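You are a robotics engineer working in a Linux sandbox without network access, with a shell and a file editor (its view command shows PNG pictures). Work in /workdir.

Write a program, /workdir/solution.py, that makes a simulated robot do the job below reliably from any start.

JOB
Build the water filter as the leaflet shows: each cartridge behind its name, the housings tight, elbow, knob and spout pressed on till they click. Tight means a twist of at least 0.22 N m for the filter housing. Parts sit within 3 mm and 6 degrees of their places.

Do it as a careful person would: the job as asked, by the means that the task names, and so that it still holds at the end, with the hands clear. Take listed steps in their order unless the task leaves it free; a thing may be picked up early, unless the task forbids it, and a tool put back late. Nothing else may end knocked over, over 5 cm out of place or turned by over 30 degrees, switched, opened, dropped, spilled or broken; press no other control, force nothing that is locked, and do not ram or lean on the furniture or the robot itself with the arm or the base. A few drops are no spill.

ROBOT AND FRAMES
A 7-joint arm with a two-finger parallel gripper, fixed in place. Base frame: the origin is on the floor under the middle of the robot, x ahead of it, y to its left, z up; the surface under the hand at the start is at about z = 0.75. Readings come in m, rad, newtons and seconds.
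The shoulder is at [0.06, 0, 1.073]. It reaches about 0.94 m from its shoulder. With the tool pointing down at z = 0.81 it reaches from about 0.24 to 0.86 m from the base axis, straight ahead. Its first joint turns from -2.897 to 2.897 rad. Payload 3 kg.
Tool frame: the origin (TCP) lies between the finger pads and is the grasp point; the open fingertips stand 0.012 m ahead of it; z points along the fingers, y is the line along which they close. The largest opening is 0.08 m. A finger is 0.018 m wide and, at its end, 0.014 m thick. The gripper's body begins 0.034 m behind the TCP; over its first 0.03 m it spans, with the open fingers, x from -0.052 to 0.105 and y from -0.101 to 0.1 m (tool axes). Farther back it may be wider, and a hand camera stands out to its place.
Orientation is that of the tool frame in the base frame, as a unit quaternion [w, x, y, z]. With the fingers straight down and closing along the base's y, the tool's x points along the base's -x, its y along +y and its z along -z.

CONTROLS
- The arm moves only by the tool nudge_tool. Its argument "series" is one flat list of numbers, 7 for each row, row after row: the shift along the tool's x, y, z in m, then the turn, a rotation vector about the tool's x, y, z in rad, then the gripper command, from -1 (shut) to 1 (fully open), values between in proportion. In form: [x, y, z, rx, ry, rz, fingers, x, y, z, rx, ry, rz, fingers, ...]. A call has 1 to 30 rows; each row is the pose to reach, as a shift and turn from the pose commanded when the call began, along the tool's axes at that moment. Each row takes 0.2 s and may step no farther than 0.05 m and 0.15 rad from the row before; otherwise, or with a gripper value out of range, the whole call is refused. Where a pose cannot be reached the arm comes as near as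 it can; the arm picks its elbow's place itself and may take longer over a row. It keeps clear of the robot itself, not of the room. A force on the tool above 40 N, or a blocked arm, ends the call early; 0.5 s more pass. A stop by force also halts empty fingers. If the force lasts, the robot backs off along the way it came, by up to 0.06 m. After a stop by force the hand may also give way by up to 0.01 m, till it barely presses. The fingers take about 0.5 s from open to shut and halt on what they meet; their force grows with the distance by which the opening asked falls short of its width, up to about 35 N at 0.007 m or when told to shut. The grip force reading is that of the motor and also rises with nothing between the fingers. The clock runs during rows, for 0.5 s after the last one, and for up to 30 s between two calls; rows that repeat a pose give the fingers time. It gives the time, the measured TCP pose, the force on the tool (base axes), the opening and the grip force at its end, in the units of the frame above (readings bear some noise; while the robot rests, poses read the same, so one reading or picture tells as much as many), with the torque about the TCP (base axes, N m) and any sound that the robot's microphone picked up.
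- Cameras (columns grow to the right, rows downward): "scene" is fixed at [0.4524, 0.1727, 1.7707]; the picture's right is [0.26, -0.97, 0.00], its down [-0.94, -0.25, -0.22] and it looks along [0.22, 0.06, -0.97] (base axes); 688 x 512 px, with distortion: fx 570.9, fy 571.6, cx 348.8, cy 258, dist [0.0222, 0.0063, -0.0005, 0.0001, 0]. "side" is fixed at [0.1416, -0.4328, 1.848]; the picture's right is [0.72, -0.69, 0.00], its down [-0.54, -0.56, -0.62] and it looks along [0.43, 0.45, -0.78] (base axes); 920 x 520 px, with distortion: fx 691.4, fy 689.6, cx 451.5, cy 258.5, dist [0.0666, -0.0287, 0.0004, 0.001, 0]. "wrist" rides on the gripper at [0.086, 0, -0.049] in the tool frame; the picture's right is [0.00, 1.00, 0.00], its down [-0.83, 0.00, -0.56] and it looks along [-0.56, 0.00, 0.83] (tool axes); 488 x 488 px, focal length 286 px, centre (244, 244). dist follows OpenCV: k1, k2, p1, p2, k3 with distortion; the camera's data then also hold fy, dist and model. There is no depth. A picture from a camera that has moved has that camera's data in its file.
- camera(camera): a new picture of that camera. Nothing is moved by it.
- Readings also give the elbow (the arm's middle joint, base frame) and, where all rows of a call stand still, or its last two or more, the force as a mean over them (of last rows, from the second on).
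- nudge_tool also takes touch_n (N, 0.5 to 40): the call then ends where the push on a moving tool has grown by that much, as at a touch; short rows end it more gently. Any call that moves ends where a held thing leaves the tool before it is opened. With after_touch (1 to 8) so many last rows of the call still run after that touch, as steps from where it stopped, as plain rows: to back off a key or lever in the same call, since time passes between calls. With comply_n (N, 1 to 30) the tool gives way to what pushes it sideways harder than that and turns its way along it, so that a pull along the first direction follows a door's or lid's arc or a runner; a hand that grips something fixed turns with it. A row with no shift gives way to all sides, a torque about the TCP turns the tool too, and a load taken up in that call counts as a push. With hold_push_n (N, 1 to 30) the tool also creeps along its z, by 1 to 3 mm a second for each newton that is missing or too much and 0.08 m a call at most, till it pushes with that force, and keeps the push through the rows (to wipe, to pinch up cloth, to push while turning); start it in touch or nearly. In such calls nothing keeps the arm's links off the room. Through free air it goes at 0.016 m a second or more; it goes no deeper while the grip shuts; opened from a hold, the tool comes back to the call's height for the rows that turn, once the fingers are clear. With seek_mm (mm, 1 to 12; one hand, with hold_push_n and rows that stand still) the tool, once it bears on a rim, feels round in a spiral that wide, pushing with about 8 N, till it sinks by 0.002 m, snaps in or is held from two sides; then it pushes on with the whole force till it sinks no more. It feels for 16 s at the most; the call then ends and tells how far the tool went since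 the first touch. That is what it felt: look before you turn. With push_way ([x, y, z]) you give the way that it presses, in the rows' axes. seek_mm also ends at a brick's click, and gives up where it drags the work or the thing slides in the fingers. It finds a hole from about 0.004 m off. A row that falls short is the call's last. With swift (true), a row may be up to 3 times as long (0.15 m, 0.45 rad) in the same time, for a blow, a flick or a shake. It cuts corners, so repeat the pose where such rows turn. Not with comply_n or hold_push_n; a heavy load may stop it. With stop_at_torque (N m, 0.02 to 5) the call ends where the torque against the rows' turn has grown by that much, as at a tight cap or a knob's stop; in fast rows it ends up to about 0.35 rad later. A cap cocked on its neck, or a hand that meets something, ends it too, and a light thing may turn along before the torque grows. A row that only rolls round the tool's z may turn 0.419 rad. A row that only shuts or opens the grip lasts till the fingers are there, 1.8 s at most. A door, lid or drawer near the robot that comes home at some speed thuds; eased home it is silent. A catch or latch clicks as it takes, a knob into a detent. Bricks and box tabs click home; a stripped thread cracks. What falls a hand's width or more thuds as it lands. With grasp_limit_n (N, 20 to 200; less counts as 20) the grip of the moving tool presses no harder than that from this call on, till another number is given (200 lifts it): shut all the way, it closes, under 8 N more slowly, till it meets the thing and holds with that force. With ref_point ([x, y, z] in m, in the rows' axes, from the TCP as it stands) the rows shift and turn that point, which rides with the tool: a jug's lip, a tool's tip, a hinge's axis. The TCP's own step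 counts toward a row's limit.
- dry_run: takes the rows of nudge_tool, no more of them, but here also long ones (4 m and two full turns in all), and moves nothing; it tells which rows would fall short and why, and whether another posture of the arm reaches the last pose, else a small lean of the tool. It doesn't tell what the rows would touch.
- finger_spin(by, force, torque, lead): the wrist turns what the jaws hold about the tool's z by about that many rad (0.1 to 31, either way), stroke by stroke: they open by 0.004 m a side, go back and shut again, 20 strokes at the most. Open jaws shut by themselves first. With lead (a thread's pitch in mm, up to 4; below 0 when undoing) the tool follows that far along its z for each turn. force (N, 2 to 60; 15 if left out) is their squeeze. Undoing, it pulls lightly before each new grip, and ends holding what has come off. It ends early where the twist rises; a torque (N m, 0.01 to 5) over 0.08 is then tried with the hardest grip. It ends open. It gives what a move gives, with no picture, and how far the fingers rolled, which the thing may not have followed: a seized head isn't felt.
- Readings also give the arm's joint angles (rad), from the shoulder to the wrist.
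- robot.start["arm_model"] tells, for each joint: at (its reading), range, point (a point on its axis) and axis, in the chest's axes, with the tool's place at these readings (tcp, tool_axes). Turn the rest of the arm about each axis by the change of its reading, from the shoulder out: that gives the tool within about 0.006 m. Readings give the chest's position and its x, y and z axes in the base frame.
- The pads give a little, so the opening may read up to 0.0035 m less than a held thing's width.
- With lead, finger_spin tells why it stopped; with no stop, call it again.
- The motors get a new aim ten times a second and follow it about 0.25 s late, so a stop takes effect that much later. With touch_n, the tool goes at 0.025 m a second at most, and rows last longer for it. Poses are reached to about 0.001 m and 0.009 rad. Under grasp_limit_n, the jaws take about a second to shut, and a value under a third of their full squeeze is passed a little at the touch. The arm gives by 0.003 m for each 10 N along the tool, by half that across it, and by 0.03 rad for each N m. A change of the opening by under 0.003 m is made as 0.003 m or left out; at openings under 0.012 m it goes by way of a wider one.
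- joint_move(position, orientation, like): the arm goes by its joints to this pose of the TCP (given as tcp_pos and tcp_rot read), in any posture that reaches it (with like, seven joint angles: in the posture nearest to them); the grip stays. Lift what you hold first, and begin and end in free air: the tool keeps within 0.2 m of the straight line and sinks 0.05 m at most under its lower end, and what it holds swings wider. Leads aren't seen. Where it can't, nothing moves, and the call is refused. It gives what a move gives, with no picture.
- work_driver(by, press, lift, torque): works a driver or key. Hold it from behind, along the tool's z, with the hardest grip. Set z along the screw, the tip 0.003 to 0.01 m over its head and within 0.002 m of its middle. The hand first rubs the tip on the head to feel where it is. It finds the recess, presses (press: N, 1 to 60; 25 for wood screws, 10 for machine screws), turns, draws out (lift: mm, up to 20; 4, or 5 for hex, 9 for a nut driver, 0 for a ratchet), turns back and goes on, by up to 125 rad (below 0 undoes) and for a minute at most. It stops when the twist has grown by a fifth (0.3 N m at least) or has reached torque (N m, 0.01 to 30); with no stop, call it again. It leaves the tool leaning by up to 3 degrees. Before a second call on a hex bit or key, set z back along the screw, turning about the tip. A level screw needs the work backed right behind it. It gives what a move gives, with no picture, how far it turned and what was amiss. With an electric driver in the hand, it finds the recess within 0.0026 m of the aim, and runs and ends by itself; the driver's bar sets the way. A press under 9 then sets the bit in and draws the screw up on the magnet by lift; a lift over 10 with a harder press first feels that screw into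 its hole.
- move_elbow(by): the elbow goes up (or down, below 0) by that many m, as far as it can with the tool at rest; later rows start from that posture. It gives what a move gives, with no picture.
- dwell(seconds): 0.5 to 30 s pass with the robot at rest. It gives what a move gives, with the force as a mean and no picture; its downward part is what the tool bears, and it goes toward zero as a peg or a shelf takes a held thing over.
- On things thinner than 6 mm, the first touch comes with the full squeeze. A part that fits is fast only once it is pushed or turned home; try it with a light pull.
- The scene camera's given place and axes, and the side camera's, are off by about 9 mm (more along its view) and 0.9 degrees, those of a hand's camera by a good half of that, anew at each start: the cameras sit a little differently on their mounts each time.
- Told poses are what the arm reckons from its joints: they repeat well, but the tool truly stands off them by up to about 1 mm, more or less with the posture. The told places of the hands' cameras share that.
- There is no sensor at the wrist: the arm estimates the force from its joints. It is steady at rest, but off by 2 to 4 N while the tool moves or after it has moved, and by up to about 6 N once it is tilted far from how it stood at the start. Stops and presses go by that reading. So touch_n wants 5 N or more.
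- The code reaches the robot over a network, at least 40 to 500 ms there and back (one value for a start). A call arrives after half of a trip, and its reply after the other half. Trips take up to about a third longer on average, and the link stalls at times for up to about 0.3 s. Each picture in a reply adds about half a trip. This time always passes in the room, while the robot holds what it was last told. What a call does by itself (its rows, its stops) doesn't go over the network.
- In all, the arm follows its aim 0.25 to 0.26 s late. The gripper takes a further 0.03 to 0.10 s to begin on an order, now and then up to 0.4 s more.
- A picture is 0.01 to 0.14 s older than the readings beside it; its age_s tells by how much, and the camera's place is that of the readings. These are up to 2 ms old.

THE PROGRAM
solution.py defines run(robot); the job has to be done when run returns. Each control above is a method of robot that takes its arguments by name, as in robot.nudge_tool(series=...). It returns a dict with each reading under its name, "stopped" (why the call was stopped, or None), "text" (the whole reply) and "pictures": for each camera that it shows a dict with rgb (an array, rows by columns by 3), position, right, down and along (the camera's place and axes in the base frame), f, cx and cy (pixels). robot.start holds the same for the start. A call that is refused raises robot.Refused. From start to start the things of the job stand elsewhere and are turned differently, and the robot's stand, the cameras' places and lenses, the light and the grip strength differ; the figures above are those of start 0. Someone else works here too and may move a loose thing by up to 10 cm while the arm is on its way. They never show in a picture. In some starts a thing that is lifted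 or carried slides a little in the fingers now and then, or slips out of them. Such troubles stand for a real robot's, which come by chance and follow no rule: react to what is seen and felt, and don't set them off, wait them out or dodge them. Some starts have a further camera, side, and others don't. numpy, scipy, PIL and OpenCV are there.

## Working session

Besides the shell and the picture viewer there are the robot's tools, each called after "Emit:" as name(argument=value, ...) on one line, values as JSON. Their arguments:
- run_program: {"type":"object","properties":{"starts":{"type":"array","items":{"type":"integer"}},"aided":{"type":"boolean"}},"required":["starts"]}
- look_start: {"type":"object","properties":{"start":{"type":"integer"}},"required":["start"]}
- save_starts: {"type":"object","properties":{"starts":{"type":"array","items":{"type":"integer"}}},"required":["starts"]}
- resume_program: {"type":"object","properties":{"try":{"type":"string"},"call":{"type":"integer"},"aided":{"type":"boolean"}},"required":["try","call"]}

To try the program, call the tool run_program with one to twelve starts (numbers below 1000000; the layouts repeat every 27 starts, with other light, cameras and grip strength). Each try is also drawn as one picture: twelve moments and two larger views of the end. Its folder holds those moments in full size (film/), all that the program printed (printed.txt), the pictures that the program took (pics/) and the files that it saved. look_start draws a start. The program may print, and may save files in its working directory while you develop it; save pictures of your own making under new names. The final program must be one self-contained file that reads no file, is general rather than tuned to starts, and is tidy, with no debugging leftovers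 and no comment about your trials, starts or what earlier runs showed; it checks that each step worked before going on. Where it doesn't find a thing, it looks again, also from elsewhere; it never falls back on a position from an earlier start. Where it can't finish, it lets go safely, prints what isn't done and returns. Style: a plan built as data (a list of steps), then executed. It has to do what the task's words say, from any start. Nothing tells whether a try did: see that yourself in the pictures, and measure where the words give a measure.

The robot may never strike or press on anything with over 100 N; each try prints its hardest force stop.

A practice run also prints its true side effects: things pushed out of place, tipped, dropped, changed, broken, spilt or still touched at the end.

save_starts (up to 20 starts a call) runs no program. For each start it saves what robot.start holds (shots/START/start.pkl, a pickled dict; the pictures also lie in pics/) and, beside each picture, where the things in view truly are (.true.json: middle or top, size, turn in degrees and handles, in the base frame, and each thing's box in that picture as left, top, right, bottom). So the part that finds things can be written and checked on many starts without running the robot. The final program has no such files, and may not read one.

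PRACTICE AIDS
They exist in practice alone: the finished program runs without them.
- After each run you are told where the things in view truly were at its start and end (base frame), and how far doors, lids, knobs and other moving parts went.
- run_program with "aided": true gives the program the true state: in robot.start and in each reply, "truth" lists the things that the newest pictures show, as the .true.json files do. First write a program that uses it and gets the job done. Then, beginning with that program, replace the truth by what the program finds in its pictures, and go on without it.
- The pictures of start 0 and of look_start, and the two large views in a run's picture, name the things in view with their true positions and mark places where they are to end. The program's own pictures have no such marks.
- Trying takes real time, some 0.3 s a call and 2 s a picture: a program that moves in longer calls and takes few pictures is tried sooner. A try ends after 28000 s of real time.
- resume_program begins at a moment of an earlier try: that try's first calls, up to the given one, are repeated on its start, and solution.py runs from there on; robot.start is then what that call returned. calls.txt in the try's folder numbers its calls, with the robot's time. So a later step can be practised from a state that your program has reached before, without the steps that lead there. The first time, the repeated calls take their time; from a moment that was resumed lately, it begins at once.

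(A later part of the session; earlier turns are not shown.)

```bash
cd /workdir; cat src/d_view.py src/e_search.py; sed -n 255,281p src/b_parts.py; sed -n 1,20p src/c_arm.py
```

```text
# ---------------------------------------------------------------------------------------------
# Pictures, and what a shape should look like in them
# ---------------------------------------------------------------------------------------------

class Body(NamedTuple):
    """A shape at a pose."""
    shape: Shape
    pose: np.ndarray


def skins(bodies):
    return np.vstack([np.empty((0, 3))] + [placed(pose, shape.skin) for shape, pose in bodies])


class Mount:
    """What is known of a camera's errors: its offset from the told pose, and the room's light."""

    def __init__(self):
        self.offset = np.eye(4)
        self.cast = np.zeros(2)

    def balance(self, views):
        """Takes the colour cast from the green boards."""
        hues = np.vstack([view.hues()[view.colours["green"] > 0.5] for view in views])
        if len(hues) > 500:
            self.cast = np.median(hues, 0) - [0, 0.19]
        for view in views:
            del view.colours


def soft(value, threshold, width):
    return 0.5 + 0.5 * np.tanh((value - threshold) / width)


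class View:
    """One picture with its camera, its colours and its edges."""

    def __init__(self, picture, mount, fingers=()):
        self.mount = mount
        self.told = pose_of(picture["position"], Rotation.from_matrix(
            np.c_[picture["right"], picture["down"], picture["along"]]).as_rotvec())
        self.focal = picture["f"]
        self.centre = np.array([picture["cx"], picture["cy"]]) - 0.5
        self.rgb = np.asarray(picture["rgb"], np.uint8)
        level = np.log(self.blurred(0.7) + 20)
        grey = level.mean(2, keepdims=True)
        self.tone = grey + 2 * (level - grey)
        self.fingers = fingers
        self.masked_for, self.mask = None, None

    def blurred(self, width):
        return cv2.GaussianBlur(np.float32(self.rgb), (0, 0), width)

    @property
    def open(self):
        """The part of the picture that the fingers and the border leave free."""
        if self.masked_for is not self.mount.offset:
            self.masked_for, self.mask = self.mount.offset, np.zeros(self.rgb.shape[:2], np.uint8)
            self.mask[3:-3, 3:-3] = 1
            for finger in self.fingers:
                outline = cv2.convexHull(self.project(finger).astype(np.int32))
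                cv2.fillConvexPoly(self.mask, outline, 0)
                cv2.polylines(self.mask, [outline], True, 0, 7)
        return self.mask

    def hues(self):
        """Red over blue, and green over both, as logarithms."""
        red, green, blue = cv2.split(np.log(self.blurred(1.0) + 5))
        return np.dstack([red - blue, green - (red + blue) / 2])

    def speckles(self):
        """How surely each pixel lies among speckles that stand out from the picture's grain."""
        level = np.log(self.blurred(0.7).mean(2) + 10)
        detail = cv2.GaussianBlur(abs(level - cv2.medianBlur(level, 5)), (0, 0), 1)
        detail = np.float32(cv2.medianBlur(np.uint8(np.minimum(1000 * detail, 255)), 7))
        return soft(detail, 11 + 1.3 * np.median(detail), 5)

    def nearby(self, values, weights, reach):
        """The weighted mean of values about each pixel."""
        weights = np.float32(weights * self.open + 1e-4)
        sums = cv2.resize(np.dstack([values * weights, weights]), None, fx=0.125, fy=0.125,
                          interpolation=cv2.INTER_AREA)
        sums = (cv2.GaussianBlur(sums, (0, 0), reach / 8)
                + 0.02 * cv2.GaussianBlur(sums, (0, 0), reach / 2))
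        return cv2.resize(sums[..., 0] / sums[..., 1], self.open.shape[::-1])

    @cached_property
    def colours(self):
        """For each named colour, how well each pixel agrees with it."""
        hues, smooth = self.hues(), self.blurred(1.0)
        warmth, greenness = cv2.split(hues - np.float32(self.mount.cast))
        glare = soft(smooth[..., 0], 243, 4)
        blue = soft(-warmth, 0.28, 0.12)
        green = soft(greenness, 0.12, 0.04) * soft(-warmth, -0.3, 0.1) * (1 - blue) * (1 - glare)
        wood = soft(warmth, 0.32, 0.03) * soft(-warmth, -0.6, 0.05) * soft(greenness, 0.02, 0.02)
        excess = warmth - 0.41 * wood / (wood + green + 1e-6)
        shade = np.maximum(self.nearby(excess, wood + green, 24), -0.04)
        warm = np.maximum(soft(warmth - shade, 0.21, 0.06), glare * soft(hues[..., 0], 0.06, 0.03))
        red = soft(warmth, 0.19, 0.06) * soft(-greenness, 0.08, 0.05)
        orange = soft(warmth, 0.7, 0.2) * (1 - red) * soft(-greenness, -0.22, 0.05)
        tan = warm * (1 - red) * (1 - green)
        wood = tan * (1 - soft(warmth - shade, 0.66, 0.1))
        grit = tan * (0.3 + 0.7 * self.speckles())
        grey = (1 - blue) * (1 - warm) * (1 - green) * (1 - red)
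        brightness = np.log(smooth.mean(2) + 5)
        pale = soft(brightness - self.nearby(brightness, green + wood, 16), 0.27, 0.15)
        backdrop = np.log(cv2.medianBlur(np.uint8(smooth), 41) + np.float32(5))
        contrast = abs(np.log(smooth + 5) - backdrop).max(2)
        striking = soft(contrast, 0.2, 0.08) * (1 - blue) * (1 - red)
        colours = {"blue": blue, "green": green, "red": red, "orange": orange, "grit": grit,
                   "wood": wood, "grey": grey, "white": grey * (0.4 + 0.6 * pale),
                   "black": grey * (1 - 0.9 * pale), "chrome": np.maximum(0.7 * grey, striking)}
        return {name: np.float16(colour) for name, colour in colours.items()}

    @cached_property
    def grain(self):
        """The edges as complex numbers: their strength, and twice their direction."""
        rise = cv2.Sobel(self.tone, -1, 1, 0) / 8 + 1j * cv2.Sobel(self.tone, -1, 0, 1) / 8
        grain = -(rise ** 2).sum(2) / ((abs(rise) ** 2).sum(2) + 0.06 ** 2)
        return ndimage.gaussian_filter(grain, 0.7).astype(np.complex64)

    @property
    def camera(self):
        return self.told @ self.mount.offset

    @property
    def eye(self):
        return self.camera[:3, 3]

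    def project(self, points):
        camera = self.camera
        local = (points - camera[:3, 3]) @ camera[:3, :3]
        return self.centre + self.focal * local[..., :2] / np.maximum(local[..., 2:], 1e-3)

    def onto_level(self, pixels, height):
        rays = np.c_[(pixels - self.centre) / self.focal, np.ones(len(pixels))]
        rays = rays @ self.camera[:3, :3].T
        return self.eye + rays * (height - self.eye[2]) / np.minimum(rays[:, 2:], -1e-3)

    def index(self, pixels):
        """Where pixels lie in a flattened picture; those outside it go to its closed border."""
        rows, columns = self.rgb.shape[:2]
        return (np.clip(pixels[..., 1] + 0.5, 0, rows - 1).astype(np.int32) * columns
                + np.clip(pixels[..., 0] + 0.5, 0, columns - 1).astype(np.int32))

    def cover(self, points):
        """Which pixels are taken up by surfaces, given as dense points."""
        covered = np.zeros(self.rgb.shape[:2], np.uint8)
        covered.ravel()[self.index(self.project(points))] = 1
        return cv2.morphologyEx(covered, cv2.MORPH_CLOSE, np.ones((5, 5), np.uint8))

    def shows(self, points):
        return self.open.ravel()[self.index(self.project(points))] > 0

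    def takes_in(self, body):
        """Whether some of the body shows from near enough to be of use."""
        points = placed(body.pose, some(body.shape.skin, 30))
        return (self.shows(points) & (length(points - self.eye) < 0.56)).any()

    def directions(self, points, tangents):
        """Pixels of points, and the picture's unit vectors along their tangents."""
        pixels = self.project(points)
        return pixels, unit(self.project(points + 1e-4 * tangents) - pixels)


def contour(body, eye):
    """Points and tangents of a body's rims and of its sides as seen from the eye."""
    shape = body.shape
    centres, axes, radii = shape.sides[:, :3], shape.sides[:, 3:6], shape.sides[:, 6:]
    toward = placed(np.linalg.inv(body.pose), eye[None]) - centres
    toward -= (toward * axes).sum(1, keepdims=True) * axes
    near = np.minimum(radii / (length(toward)[:, None] + 1e-9), 1)
    toward = unit(toward)
    aside = np.cross(axes, toward) * np.sqrt(1 - near ** 2)
    points = np.vstack([shape.rims[:, :3], centres + radii * (near * toward + aside),
                        centres + radii * (near * toward - aside)])
    tangents = np.vstack([shape.rims[:, 3:], axes, axes])
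    return placed(body.pose, points), tangents @ body.pose[:3, :3].T


def hidden(points, eye, bodies):
    """Which points lie behind or inside the bodies."""
    covered = np.zeros(len(points), bool)
    sight = eye - points
    for shape, pose in bodies:
        middle = placed(pose, shape.middle[None])
        near = length(np.cross(middle - points, unit(sight))) < shape.size
        near &= ~covered
        if not near.any():
            continue
        start, way = (points[near] - pose[:3, 3]) @ pose[:3, :3], sight[near] @ pose[:3, :3] + 1e-9
        ends, axes, spans, radii = (shape.solids[:, :3], shape.solids[:, 3:6],
                                    shape.solids[:, 6], shape.solids[:, 7] - 0.3 * MM)
        along, climb = start @ axes.T - (ends * axes).sum(1), way @ axes.T + 1e-12
        a = (way ** 2).sum(1)[:, None] - climb ** 2 + 1e-12
        b = (start * way).sum(1)[:, None] - way @ ends.T - along * climb
        c = ((start[:, None] - ends) ** 2).sum(2) - along ** 2 - radii ** 2
        root = np.sqrt(np.maximum(b * b - a * c, 0))
        low, high = (0.1 * MM - along) / climb, (spans - 0.1 * MM - along) / climb
        enter = np.maximum((-b - root) / a, np.minimum(low, high))
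        leave = np.minimum((-b + root) / a, np.maximum(low, high))
        hit = (np.minimum(leave, 1) > np.maximum(enter, 0)).any(1)
        if shape.slab is not None:
            corner = shape.slab - 0.035 * shape.slab[2]
            low, high = (corner * [-1, -1, 0] - start) / way, (corner - start) / way
            hit |= np.maximum(low, high).min(1) > np.maximum(np.minimum(low, high).max(1), 0)
        covered[near] = hit
    return covered


# ---------------------------------------------------------------------------------------------
# Fitting shapes to edges
# ---------------------------------------------------------------------------------------------

class Guess:
    """A body, and how far it may shift and turn along a pivot's axes."""

    def __init__(self, body, pivot, doubt):
        self.start, self.pivot, self.doubt = body, pivot, np.array(doubt, float)
        self.change = np.zeros(6)
        self.support = 0.0

    @property
    def pose(self):
        change = pose_of(self.change[:3], self.change[3:])
        return self.pivot @ change @ between(self.pivot, self.start.pose)

    @property
    def body(self):
        return Body(self.start.shape, self.pose)


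def edges_across(view, pixels, along, steps):
    """How surely there is an edge at each step across each contour point."""
    across = along[:, ::-1] * [-1, 1]
    line = pixels[:, None] + steps[:, None] * across[:, None]

    def tone(aside):
        return cv2.remap(view.tone, np.float32(line + aside[:, None]), None, cv2.INTER_LINEAR,
                         borderMode=cv2.BORDER_REPLICATE)

    rise = sum(tone(k * along + 0.6 * across) - tone(k * along - 0.6 * across)
               for k in (-1.2, 0, 1.2))
    strength = length(rise) / 3
    peak = np.zeros_like(strength)
    peak[:, 1:-1] = (strength[:, 1:-1] >= strength[:, :-2]) & (strength[:, 1:-1] > strength[:, 2:])
    return peak * strength ** 2 / (strength ** 2 + 0.08 ** 2)


def fit(views, guesses, others=(), blur=4.0, mount=None):
    """Moves the guesses, and the camera's mount if given, until their contours lie on edges."""
    doubts = [guess.doubt for guess in guesses] + [[6 * MM] * 3 + [0.7 * DEG] * 3] * bool(mount)
    stiffness = np.concatenate(doubts) ** -2.0
    for blur in [b for b in (8, 6, 4, 3, 2, 1.5, 1, 0.8, 0.8) if b <= blur]:
        steps = np.arange(-3 * blur - 1, 3 * blur + 1.01, 0.25)
        moving = [guess.body for guess in guesses]
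        slopes, edges, owners = [], [], []
        for view in views:
            for number, (guess, body) in enumerate(zip(guesses, moving)):
                if not view.takes_in(body):
                    continue
                points, tangents = contour(body, view.eye)
                keep = view.shows(points)
                keep[keep] = ~hidden(points[keep], view.eye, [*others, *moving])
                if not keep.any():
                    continue
                points, camera = points[keep], view.camera
                pixels, along = view.directions(points, tangents[keep])
                local, across = (points - view.eye) @ camera[:3, :3], along[:, ::-1] * [-1, 1]
                pull = np.c_[across, -(across * local[:, :2]).sum(1) / local[:, 2]]
                pull *= view.focal / local[:, 2:]
                own = pull @ camera[:3, :3].T @ guess.pivot[:3, :3]
                lever = (points - guess.pivot[:3, 3]) @ guess.pivot[:3, :3] - guess.change[:3]
                slope = np.zeros((len(points), len(stiffness)))
                slope[:, 6 * number:6 * number + 6] = np.c_[own, np.cross(lever, own)]
                if mount:
                    slope[:, -6:] = -np.c_[pull, np.cross(local, pull)]
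                slopes.append(slope)
                edges.append(edges_across(view, pixels, along, steps))
                owners.append(np.full(len(points), number))
        if not slopes:
            return
        slopes, edges, owners = map(np.concatenate, (slopes, edges, owners))
        state = np.concatenate([guess.change for guess in guesses] + (
            [mount.offset[:3, 3], turn_of(mount.offset)] if mount else []))
        step = np.zeros(len(state))
        for _ in range(10):
            weights = edges * np.exp(-0.5 * ((steps - (slopes @ step)[:, None]) / blur) ** 2)
            total = weights.sum(1)
            trust = total / (total + 0.15)
            weighted = slopes.T * trust / (2 * blur ** 2)
            certainty = weighted @ slopes + np.diag(stiffness)
            step = np.linalg.solve(certainty, weighted @ (weights @ steps / (total + 1e-9))
                                   - stiffness * state)
        state += step
        for number, guess in enumerate(guesses):
            guess.change, mine = state[6 * number:6 * number + 6], owners == number
            guess.support = float(np.minimum(total[mine], 1).mean()) if mine.any() else 0.0
        if mount:
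            mount.offset = pose_of(state[-6:-3], state[-3:])


def support(views, body, others=()):
    """How well a body's edges are borne out just where it is."""
    guess = Guess(body, body.pose, [1e-6] * 6)
    fit(views, [guess], others, blur=0.8)
    return guess.support


def colouring(views, body, others):
    """How well a body's colours are borne out where nothing hides it."""
    coat, names, scores = placed(body.pose, body.shape.coat), body.shape.coat_colour, [0.0]
    for view in views:
        before = coat + 2 * MM * unit(view.eye - coat)
        plain = view.shows(coat) & ~hidden(before, view.eye, [body, *others])
        pixels = view.index(view.project(coat[plain]))
        scores += [view.colours[name].flat[pixel] for name, pixel in zip(names[plain], pixels)]
    return np.mean(scores)


# ---------------------------------------------------------------------------------------------
# Searching pictures for a thing
# ---------------------------------------------------------------------------------------------

def peaks(scores, places, apart, count):
    """Indices of the highest scores whose places lie apart."""
    chosen, left = [], np.argsort(-scores)
    while len(left) and len(chosen) < count:
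        chosen.append(left[0])
        left = left[length(places[left] - places[left[0]]) > apart]
    return chosen


class Evidence:
    """What a view says for or against a thing, leaving out what known things explain."""

    def __init__(self, view, known, plate=np.empty((0, 3))):
        self.view = view
        self.free = np.float32(view.open * (1 - view.cover(known))).ravel()
        self.on_plate = view.cover(plate).ravel()
        self.grain = self.free * view.grain.ravel()
        self.maps = {}

    def colour(self, name):
        """Agreement with a colour, or with "ground", for each pixel."""
        if name not in self.maps:
            ground = {"green": 1, "wood": 1, "grey": self.on_plate}
            parts = ground if name == "ground" else {name: 1}
            colour = sum(np.float32(self.view.colours[part]).ravel() * weight
                         for part, weight in parts.items())
            doubtful = self.on_plate * np.float32(name in ("grey", "white", "black", "chrome"))
            self.maps[name] = self.free * colour * (1 - 0.45 * doubtful)
        return self.maps[name]

    def pixels_of(self, name):
        rows, columns = np.nonzero(self.colour(name).reshape(self.view.open.shape) > 0.5)
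        return np.c_[columns, rows]

    def tally(self, points, names, offsets=np.zeros((1, 3))):
        """For coloured points at each offset: their agreement, and how many of them show."""
        view, camera = self.view, self.view.camera
        local = (np.float32(offsets @ camera[:3, :3])[:, None]
                 + np.float32((points - camera[:3, 3]) @ camera[:3, :3]))
        where = view.index(np.float32(view.centre)
                           + view.focal * local[..., :2] / np.maximum(local[..., 2:], 1e-3))
        agreement = sum((self.colour(name)[where[:, names == name]].sum(1) for name in set(names)),
                        np.zeros(len(offsets)))
        return agreement, self.free[where].sum(1), np.full(len(offsets), len(points))

    def close_tally(self, body):
        """Tallies of a body's colours, of the ground around it and of its edges."""
        view, eye, (shape, pose) = self.view, self.view.eye, body
        coat, names = placed(pose, some(shape.coat, 300)), some(shape.coat_colour, 300)
        facing = ~hidden(coat + 2 * MM * unit(eye - coat), eye, [body])
        points, tangents = contour(body, eye)
        visible = ~hidden(points, eye, [body])
        points, tangents = points[visible], tangents[visible]
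        aside = (3 * MM + 0.03 * shape.size) * unit(np.cross(tangents, eye - points))
        around = np.vstack([points + aside, points - aside])
        around = around[~hidden(around + 0.2 * unit(around - eye), eye, [body])]
        pixels, along = view.directions(points, tangents)
        edge = view.index(pixels)
        agreement = (self.grain[edge] * (along @ [1, -1j]) ** 2).real.sum()
        return (self.tally(coat[facing], names[facing]),
                self.tally(around, np.full(len(around), shape.ground)),
                ([agreement], [self.free[edge].sum()], [len(edge)]))


def share(tallies):
    """The agreement over several views; a thing that hardly shows in any gets little."""
    agreement, seen, tried = np.swapaxes(tallies, 0, 1)
    return agreement.sum(0) / np.maximum(seen.sum(0), 0.6 * tried.mean(0) + 1e-6)


def likeness(evidence, body):
    """How much the pictures look like the body, from about 0 to 1."""
    tallies = [each.close_tally(body) for each in evidence if each.view.takes_in(body)]
    if not tallies:
        return 0.0
    colour, ground, edges = (share(part)[0] for part in zip(*tallies))
    return 0.5 * colour * (0.2 + 0.8 * ground) + 0.5 * edges * (0.3 + 0.7 * colour)


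def glance(evidence, inside, names, around, ground, places):
    """A quick score at each place: the colours of some points, and ground at others."""
    colour = share([each.tally(inside, names, places) for each in evidence])
    return colour * (0.1 + share([each.tally(around, np.full(len(around), ground), places)
                                  for each in evidence]))


def stances(evidence, kind, rest, grounds, overlap):
    """Promising poses of a thing in one of its rests.

    A ground is a height and a test of places. `overlap` tells how much a pose is inside things."""
    shape, coat = kind.shape, placed(rest, kind.shape.coat)
    shiny = shape.coat_colour == "chrome"
    top = np.argmax(coat[:, 2] - 0.01 * length(coat - coat.mean(0)) - shiny)
    rest, anchor = shifted(rest, coat[top] * [-1, -1, 0]), coat[top] * Z
    places = [np.empty((0, 3))]
    for height, spans in grounds:
        seen = np.vstack([each.view.onto_level(each.pixels_of(shape.coat_colour[top]),
                                               height + anchor[2]) for each in evidence])
        cells = np.unique(np.round(seen[:, :2] / kind.spacing) @ [1, 1j]) * kind.spacing
        seen = np.c_[cells.real, cells.imag, np.full(len(cells), height)]
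        places.append(seen[spans(seen)])
    places = np.vstack(places)
    around = some(Relief(placed(rest, shape.skin), -1).fringe(2 + (shape.size > 0.1)), 24)
    inside, names = placed(rest, some(shape.coat, 24)), some(shape.coat_colour, 24)
    peak, peak_names = anchor + 0.5 * kind.spacing * circle(Z, 3), shape.coat_colour[[top] * 3]
    yaws, weights = [0.0], 0.2 + share([each.tally(peak, peak_names, places) for each in evidence])
    if not kind.spins_freely(rest):
        yaws = spread(0, 2 * np.pi, min(2 * kind.spacing / shape.size, 20 * DEG))[1:]
        halo = anchor + np.percentile(length(around[:, :2]), 25) * circle(Z, 12)
        scores = glance(evidence, peak, peak_names, halo, shape.ground, places)
        places, weights = places[np.argsort(-scores)[:800]], 1.0
    scores, poses = [], []
    for yaw in yaws:
        turn = turned(Z, yaw)
        score = weights * glance(evidence, placed(turn, inside), names, placed(turn, around),
                                 shape.ground, places)
        for best in peaks(score, places, 1.9 * kind.spacing, 3 + 20 // len(yaws)):
            pose = shifted(turn @ rest, places[best])
            if overlap(pose) < 0.45:
                scores.append(score[best])
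                poses.append(pose)
    return distinct(kind, np.array(scores), poses, 0.12, 20)


def distinct(kind, scores, poses, apart, count):
    """The best poses that differ from each other by some share of the thing's size."""
    shape = kind.shape
    ends = shape.middle + shape.size * np.array([Z, -Z, Y * (not kind.round)])
    marks = [placed(pose, ends).ravel() for pose in poses]
    return [poses[k] for k in peaks(scores, np.array(marks), apart * shape.size, count)]


def candidates(evidence, kind, grounds, overlap, count):
    """The likeliest poses of a kind of thing."""
    poses = [pose for rest in kind.rests
             for pose in stances(evidence, kind, rest, grounds, overlap)]
    scores = np.array([likeness(evidence, Body(kind.shape, pose)) for pose in poses])
    return distinct(kind, scores, poses, 0.3, count)
    + both_ways((0, -10.2, 29), Y, 39.5, (-150, -135, 135, 150), cost=1.0, clearance=7,
                backs=(6, 9, 12))
    + while_lying(9.5, [((36, -10.2), Y, 39.5), ((20, 0), X, 40), ((20, 5), X, 40),
                        ((32, -23), X, 16)], cost=1.0),
    likely=0.38, spacing=3 * MM, play=(2 * MM, 4 * DEG), faults=TWISTED, stemmed=True, squat=True)

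SPOUT_RISE = [(0, -30 + 30 * np.cos(a), 135 + 30 * np.sin(a)) for a in spread(0, np.pi / 2, 0.3)]
SPOUT_FALL = [(0, -42 - 19 * np.sin(a), 146 + 19 * np.cos(a)) for a in spread(0, np.pi / 2, 0.4)]
TUBE = 4.75
SPOUT = Kind(
    Shape([upright(0, 1.8, 4.3, "", "a", top_radius=6), upright(1.8, 14, 6, "chrome", "s"),
           upright(14, 40, 12.8, "grey"), upright(40, 135, TUBE, "chrome", "s"),
           *pipe(SPOUT_RISE[:-1], TUBE, "chrome"),
           *pipe(SPOUT_RISE[-2:] + SPOUT_FALL[:2], TUBE, "grey"),
           *pipe(SPOUT_FALL[1:], TUBE, "chrome"),
           Cone(SPOUT_FALL[-1], (0, -61, 127), TUBE, TUBE, "chrome", "bs")]),
    rests=(pose_of(2 * MM * Z, 2.8 * DEG * X),
           *(pose_of(height * MM * Z, side * slope * DEG * Y)
             for height, slope in ((15.4, 93.6), (13, 90)) for side in (1, -1))),
    grips=grips_at((0, -2, 144), X, 10, (0,), clearance=9)
    + grips_at((0, -2, 144), -X, 10, (0,), cost=5.0, clearance=9)
    + both_ways((0, 0, 116), Y, 10, (-65, -55, -45, 45, 55, 65), 2.0, clearance=7,
                backs=(7, 9, 10.5))
    + both_ways((0, 0, 102), Y, 10, (-65, -60, 60, 65), 2.0, clearance=7, backs=(7, 9, 10.5))
    + while_lying(13, [((29, 0), Y, 26)], 1.0, (-20, 0, 20))
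    + while_lying(5, [((along, 0), Y, 10) for along in (65, 95, 120)], 2.0, (-20, 0, 20)),
    likely=0.33, play=(3 * MM, 3 * DEG), faults=TWISTED, stemmed=True)


# ---------------------------------------------------------------------------------------------
# Room to move: the hand's outline and a height map of the table
# ---------------------------------------------------------------------------------------------

FINGER = np.vstack([box_points((-9, 9), (0, 14), (0, 12), 4),
                    box_points((-9, 9), (0, 18), (-12, 0), 6),
                    box_points((-10, 10), (0, 27), (-34, -16), 7)])
FINGERS = np.vstack([FINGER, FINGER * [1, -1, 1]])
FINGER_SIDE = np.repeat([1.0, -1.0], len(FINGER))
HAND = np.vstack([box_points((-21, 21), (-102, 102), (-44, -34), 10),
                  box_points((-32, 32), (-104, 104), (-100, -50), 11),
                  box_points((-52, -25), (-18, 18), (-90, -39), 9),
                  box_points((72, 105), (-20, 20), (-85, -39), 9),
                  box_points((32, 72), (-14, 14), (-100, -60), 14),
                  box_points((-45, 45), (-85, 45), (-165, -100), 18)])
LINK_BALL = 0.056 * np.vstack([[-Z], circle(Z, 12), unit(circle(Z, 10) - 0.8 * Z)])
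```

```bash
cd /workdir; cat dev.py inject.py dv.py fs.py sub.py; ls; ls tries 2>/dev/null | tail -20
```

```text
# ---- development only ----
import pickle, time, traceback, sys, resource
def usage(): return 'cpu %.0f rss %.0f' % (time.process_time(), resource.getrusage(0).ru_maxrss / 1000)

KNOWN = ('time', 'tcp_pos', 'tcp_rot', 'wrist_force', 'torque', 'gripper_width', 'finger_force', 'joint angles', 'elbow', 'joints allow', 'chest', 'mean force', 'stops so far', 'mean torque')


class Proxy:
    """Records everything for offline study."""
    def __init__(self, robot):
        self._r, self.log, self.Refused = robot, [], robot.Refused
        self.start = robot.start
        self.truth = []
        self._keep('start', {}, robot.start)

    def _keep(self, name, kw, r):
        r = dict(r)
        r['pictures'] = {c: dict(p, rgb=cv2.imencode('.jpg', np.asarray(p['rgb']), [cv2.IMWRITE_JPEG_QUALITY, 97, cv2.IMWRITE_JPEG_SAMPLING_FACTOR, cv2.IMWRITE_JPEG_SAMPLING_FACTOR_444])[1]) for c, p in (r.get('pictures') or {}).items() if name == 'camera' or c == 'scene'}
        if r.get('truth'): self.truth = r['truth']
        self.log.append((name, kw, r))
        if name not in ('camera', 'start'):
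            extra = [l for l in r['text'].split('\n') if l and not l.startswith(KNOWN)]
            if extra: say('   ', name, {k: v for k, v in kw.items() if k != 'series'}, 'z=%.4f' % r['tcp_pos'][2], 'F', r['wrist_force'], 'w', r['gripper_width'], ' | '.join(extra).replace('the force on the tool changed by as much as was asked', 'TOUCH').replace("; the commanded pose now lies on the row's line, as far along as the tool got", ''))

    def __getattr__(self, name):
        def call(**kw):
            r = getattr(self._r, name)(**kw)
            self._keep(name, kw, r)
            return r
        return call


DEV = dict(lines=[], states=[])
def say(*a):
    with open('trace.txt', 'a') as f:
        f.write(f"[{len(DEV['robot'].log) - 1 if 'robot' in DEV else 0}] " + ' '.join(map(str, a)) + '\n')
def mm(v): return np.round(np.asarray(v) * 1000, 1).tolist()
def dg(v): return np.round(np.degrees(v), 1).tolist()
def terr(thing):
    T = [t for t in DEV['robot'].truth if thing.name.split()[0] in t['name'] and 'centre' in t]
    if not T or thing.pose is None: return ''
    m = thing.middle if thing.name != 'base' else thing.pose[:3, 3] + 0.029 * Z
    t = min(T, key=lambda t: length(m - t['centre']))
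    return f"err{mm(m - t['centre'])}" + ('' if thing.name == 'base' else f" z{t['foot_top_z'][0]} t{t.get('tilt')}" + ('' if thing.kind.round else f" y{t['yaw']}"))
def wrap(cls, name, after=None, before=None):
    f = getattr(cls, name)
    def g(self, *a, **k):
        pre = before(self, *a, **k) if before else None
        r = f(self, *a, **k)
        if after: after(self, r, pre, *a, **k)
        return r
    setattr(cls, name, g)
_fit = fit
def fit(views, guesses, *a, **k):
    _fit(views, guesses, *a, **k); DEV['g'] = guesses
def state(b):
    DEV['states'].append(dict(call=len(DEV['robot'].log) - 1, off=b.mount.offset, cast=b.mount.cast, things=[(t.name, t.pose, t.found) for t in (b.base, *b.boards, *b.loose)], held=b.held and b.held.name, grip=b.grip and tuple(b.grip), holders=b.holders, tray=b.tray and b.boards.index(b.tray), fence=b.fence))
wrap(Bench, 'snap', lambda s, r, p: state(s))
wrap(Bench, 'support', lambda s, r, p, t, v: say('  support', t.name, '%.2f' % r, terr(t)))
wrap(Bench, 'spot', lambda s, r, p, t, v, near=None: DEV.get('surveyed') and say('  spot', t.name, r, len(v), terr(t)) or (not r and say('  MISSED', t.name)))
wrap(Bench, 'find', None, lambda s, t: say('  FIND', t.name))
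wrap(Bench, 'has_stayed', lambda s, r, p, t, v: say('  stayed', t.name, r, '%.2f' % s.likeness(t, v), terr(t)))
wrap(Bench, 'survey', lambda s, r, p: (DEV.update(surveyed=1), say('survey t=%.0f' % s.arm.reading['time'], mm(s.mount.offset[:3, 3]), dg(turn_of(s.mount.offset)))))
wrap(Hand, 'grasp', lambda s, r, p, t, g, v: say('  grasped w=%.1f' % (s.arm.width * 1000), 'bias', mm(s.hold.bias[:3, 3]), dg(turn_of(s.hold.bias)), '%.2f' % s.hold.clarity), lambda s, t, g, v: say('  grasp', t.name, 'w%.0f' % (g.width * 1000), 'lean', dg(length(lean_and_spin(t.pose @ g.tool)[0]))))
def _held(s, r, p, v):
    b = s.bench; d = b.in_hand @ np.linalg.inv(p); b.bodies()
    say('  hold', *((mm(d[:3, 3]), dg(turn_of(d))) if r > 1e-6 else ()), 'sup %.2f' % DEV['g'][0].support, terr(b.held))
wrap(Hand, 'check_hold', _held, lambda s, v: s.bench.in_hand)
wrap(Hand, 'bring', None, lambda s, p: say('  bring to', p.carrier.name if p.carrier else 'table', 'lean', dg(length(lean_and_spin(s.over(p, 0))[0]))))
wrap(Builder, 'inspect', lambda s, r, p, t: say('  inspect', t.name, mm(s.to_do[0].misfit(s.bench.base, t)[:2]), dg(s.to_do[0].misfit(s.bench.base, t)[2]), 'sup', [round(g.support, 2) for g in DEV['g']], terr(t)))
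wrap(Builder, 'do', None, lambda s, st: say('STEP', st.name, 't=%.0f' % s.bench.arm.reading['time'], usage()))
wrap(Arm, 'feel', lambda s, r, p, *a, **k: r > 0.0015 and say('  feel left %.1f' % (r * 1000)))
_print = print
def print(*a):
    say('!!', *a); DEV['n'] = DEV.get('n', 0) + 1
    if DEV['n'] < 6 or 'built' in a[0] or 'Not done' in a[0]: _print(*[str(x)[:300] for x in a])
_run = run
def run(robot):
    DEV['robot'] = robot = Proxy(robot)
    try:
        _run(robot)
    except Exception:
        print(traceback.format_exc())
    say('END', usage())
    pickle.dump(robot.log, open('log.pkl', 'wb'))
    pickle.dump(DEV['states'], open('states.pkl', 'wb'))
wrap(Builder, 'strain', lambda s, r, p, sh: say('  strain', mm(sh), '%.1f' % r))
wrap(Arm, 'push_down', lambda s, r, p, *a: say('  pushed', a, mm((s.pose - p)[:3, 3]), 'F', s.force, 't=%.0f' % s.reading['time']), lambda s, *a: s.pose)
wrap(Bench, 'is_seated', lambda s, r, p, t, v, *a, **k: (r or 'within' not in k) and t is s.due and say('  seated?', t.name, r, len(v), [round(g.support, 2) for g in DEV['g']][:3], terr(t)))


# ---- fault injection: every part is dropped once on its way ----
RNG = np.random.default_rng(int(time.time() * 1000) % 100000)
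DROPPED = []
_travel = Arm.travel
def travel(self, goal, relief, load=np.empty((0, 3))):
    bench = DEV['bench']; t = bench.held
    if not t or t is bench.base or t in DROPPED or RNG.random() < 0.0: return _travel(self, goal, relief, load)
    DROPPED.append(t)
    def follow(poses, **o):
        del self.follow
        poses = list(poses); k = int(RNG.integers(0, len(poses) - 1)); head, tail = poses[:max(k - 6, 0)], poses[max(k - 6, 0):k + 3]
        if head: self.follow(head)
        rows = []
        for i, p in enumerate(tail):
            s = between(self.pose, p); rows.append(np.r_[s[:3, 3], turn_of(s), -1 if i + len(head) < k else min((self.width + 0.012) / 0.04 - 1, 1)])
        self.note(self.robot.nudge_tool(series=np.concatenate(rows).tolist()))
        say('INJECT drop', t.name, k, len(poses), mm(self.pose[:3, 3]))
        self.robot.dwell(seconds=0.5); self.set_fingers(0)
        raise Mishap('the part slipped (injected)')
    self.follow = follow
    return _travel(self, goal, relief, load)
Arm.travel = travel
wrap(Bench, 'survey', None, lambda s: DEV.update(bench=s))
ATTEMPTS = 7
def build(self):
    res = []
    if self.attempt("looking round", self.bench.survey):
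        while self.to_do:
            ok = self.do(self.to_do[0]); step = self.to_do.pop(0)
            res.append(step.name[:3] + ('+' if ok else '-'))
            if not ok:
                say('GIVEN UP', step.name); b = self.bench
                if b.held: self.attempt('x', lambda: self.hand.let_go() or True)
                lost = [t for t in b.loose if not t.found]
                t = next((t for t in lost if t.kind is step.kind), None) or next(t for t in b.loose if t.kind is step.kind)
                b.loose.remove(t)
                for t in lost:
                    if t in b.loose and any(s.kind is t.kind for s in self.to_do):
                        try: b.find(t)
                        except Mishap:
                            b.loose.remove(t); self.to_do.remove(next(s for s in self.to_do if s.kind is t.kind)); res.append(t.name[:3] + '?')
    _print(' '.join(res))
Builder.build = build
def print(*a): say('!!', *a)
_find = Bench.sweep
def sweep(self, depth=0.0, wider=0.0):
    n = DEV['sweeps'] = DEV.get('sweeps', 0) + (wider > 0)
    if n > 3 and wider: raise Mishap('no more sweeps')
    return _find(self, depth, wider)
Bench.sweep = sweep
wrap(Builder, 'do', None, lambda s, st: DEV.update(sweeps=0))
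import pickle,glob,time,sys,os
exec(''.join(open(f'/workdir/src/{f}').read() for f in sorted(os.listdir('/workdir/src')) if f.endswith('.py')))
from montage import mont,save
from cam import bright
np.set_printoptions(precision=3,suppress=True,linewidth=170)
def surveys(): return {int(f.split('start')[1].split('/')[0]):f for f in sorted(glob.glob('/workdir/runs/01[01]*/survey.pkl'))}
def load_survey(i):
    d=pickle.load(open(surveys()[i],'rb')); mount=Mount(); views=[]; T={}
    for l in d['log']:
        p=l['pic']; p['rgb']=cv2.imdecode(p['rgb'],1)
        for t in l['truth'] or []: T[t['name'],tuple(np.round(t['centre'],2))]=t
        if l['cam']=='wrist':
            F=finger_points(l['tool'][None],l['width'])[0]; views.append(View(p,mount,np.split(F,2)))
    d['start']['pictures']['scene']['rgb']=cv2.imdecode(d['start']['pictures']['scene']['rgb'],1)
    return d,mount,views,list(T.values())
def draw(view,bodies,others=(),sc=1,crop=False,g=0.7):
    P=[contour(b,view.eye)[0] for b in bodies]
    im=bright(view.rgb,g); lo=np.zeros(2,int)
    if P:
        P=np.vstack(P); P=P[view.shows(P)&~hidden(P,view.eye,[*bodies,*others])]; uv=view.project(P)
    else: uv=np.zeros((0,2))
    if crop and len(uv):
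        lo=np.maximum(uv.min(0)-14,0).astype(int); hi=np.minimum(uv.max(0)+14,488).astype(int); sc=crop/(hi-lo).max(); im=im[lo[1]:hi[1],lo[0]:hi[0]]
    im=cv2.resize(im,None,fx=sc,fy=sc,interpolation=cv2.INTER_CUBIC)
    for u in (uv-lo+0.5)*sc-0.5: cv2.circle(im,(int(u[0]*8),int(u[1]*8)),7,(255,255,0),-1,cv2.LINE_AA,3)
    return im
def tpose(t,z=None): return pose_of((*t['centre'][:2],t['foot_top_z'][0] if z is None else z),t['yaw']*DEG*Z)
def load_log(pat):
    log=pickle.load(open(sorted(glob.glob(f'/workdir/runs/{pat}/log.pkl'))[-1],'rb'))
    for n,k,r in log:
        for p in r['pictures'].values(): p['rgb']=cv2.imdecode(p['rgb'],1)
    return log
def log_views(log,mount):
    """views with tool, width, truth, call number"""
    out=[]
    for c,(n,k,r) in enumerate(log):
        if 'tcp_pos' in r: tool=pose_of(r['tcp_pos'],Rotation.from_quat(np.roll(r['tcp_rot'],-1)).as_rotvec()); w=r['gripper_width']
        if n=='camera' and 'wrist' in r['pictures']:
            v=View(r['pictures']['wrist'],mount,np.split(finger_points(tool[None],w)[0],2)); v.tool,v.width,v.truth,v.call=tool,w,r.get('truth'),c; out.append(v)
    return out
def all_truth(views):
    T={}
    for v in views:
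        for t in v.truth or []: T[t['name'],tuple(np.round(t['centre'],2))]=t
    return list(T.values())
def sheet(views,cols=4,sc=.75,bodies=None):
    ims=[]
    for v in views:
        im=np.ascontiguousarray(np.uint8(draw(v,bodies or [],sc=sc,g=.8))); cv2.putText(im,str(v.call),(4,18),0,.6,(255,255,0),2); ims.append(im)
    save('m',mont(ims,cols))
KINDS={'seal ring':RING,'sediment cartridge':SEDIMENT,'carbon cartridge':CARBON,'mineral cartridge':MINERAL,'housing':HOUSING,'elbow':ELBOW,'knob':KNOB,'spout':SPOUT,'base':BASE,'board':BOARD}
def load_run(pat,calls=None):
    """views by call number, each with .state"""
    d=sorted(glob.glob(f'/workdir/runs/{pat}'))[-1]
    log=pickle.load(open(d+'/log.pkl','rb')); S={s['call']:s for s in pickle.load(open(d+'/states.pkl','rb'))}; out={}
    for c,(n,k,r) in enumerate(log):
        if 'tcp_pos' in r: tool=pose_of(r['tcp_pos'],Rotation.from_quat(np.roll(r['tcp_rot'],-1)).as_rotvec()); w=r['gripper_width']
        if c in S and (calls is None or (calls(S[c]) if callable(calls) else c in calls)):
            m=Mount(); m.offset,m.cast=S[c]['off'],S[c]['cast']; p=dict(r['pictures']['wrist']); p['rgb']=cv2.imdecode(p['rgb'],1)
            v=View(p,m,np.split(finger_points(tool[None],w)[0],2)); v.tool,v.width,v.truth,v.call,v.state=tool,w,r.get('truth'),c,S[c]
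            v.things=[Thing(n,KINDS[n],p,f) for n,p,f in S[c]['things']]
            v.held=S[c]['held'] and Thing(S[c]['held'],KINDS[S[c]['held']],tool@np.linalg.inv(S[c]['grip'][0]),True)
            out[c]=v
    return out
def label(im,t):
    im=np.ascontiguousarray(np.uint8(im)); cv2.putText(im,str(t),(4,18),0,.6,(255,255,0),2); return im
import sys,re
# failed or troubled steps of a traced run, compactly
for run in sys.argv[2:]:
    steps=re.split(r'(?m)^(?=\[\d+\] STEP)',open(f'runs/{run}/trace.txt').read())[1:]
    for s in steps:
        L=s.split('\n'); bad='GIVEN UP' in s; n=sum('!!' in l for l in L)
        if not (bad or n>int(sys.argv[1])): continue
        print('==',run,L[0][:40],'FAILED' if bad else 'ok'); last=None; k=0
        for l in L[1:]:
            if not re.search(r'INJECT|!!|spot|stayed|grasp |inspect|bring',l) or 'injected' in l: continue
            key=re.sub(r'^\[\d+\]\s*','',l); key=re.sub(r'(seal|sediment|carbon|mineral) (ring|cartridge)',lambda m:m[1][:3],key)
            short=re.sub(r'[-\d. ,\[\]]+','',key)
            if short==last: continue
            last=short; k+=1
            if k<17: print('  ',l.split()[0],key[:100])
def sub(path, *pairs):
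    path='/workdir/src/'+path if '/' not in path else path
    s=open(path).read()
    for a,b in pairs:
        assert s.count(a)==1, (path,a,s.count(a))
        s=s.replace(a,b)
    open(path,'w').write(s)
def cut(path, first, last, new):
    path='/workdir/src/'+path if '/' not in path else path
    s=open(path).read(); a=s.index(first); b=s.index(last,a) if last else len(s)
    open(path,'w').write(s[:a]+new+s[b:])
cal.pkl
cam.py
col.pkl
dev.py
dv.py
e1.py
e2.py
e3.py
exp.py
fs.py
g7.pkl
geo.py
h1.pkl
h2.pkl
inject.py
lg.py
lib0.py
meas2.py
meas3.py
mk.sh
mon.sh
mon.txt
montage.py
mp.py
o1.txt
o2.txt
ob.py
pics
pm.py
pr.py
rp.py
runs
sh.py
shots
solution.py
src
src_017
src_018
src_020
src_021
src_025
src_026
start0
sub.py
t1.py
t10.py
t11.py
t12.py
t13.py
t14.py
t15.py
t16.py
t17.py
t18.py
t19.py
t2.py
t20.py
t21.py
t22.py
t23.py
t24.py
t25.py
t26.py
t27.py
t28.py
t29.py
t3.py
t30.py
t31.py
t32.py
t33.py
t34.py
t35.py
t36.py
t37.py
t38.py
t39.py
t4.py
t40.py
t41.py
t42.py
t43.py
t44.py
t45.py
t46.py
t47.py
t48.py
t49.py
t5.py
t50.py
t51.py
t52.py
t53.py
t6.py
t7.py
t8.py
t9.py
tr.py
tv.sh
viz
vw.py
```

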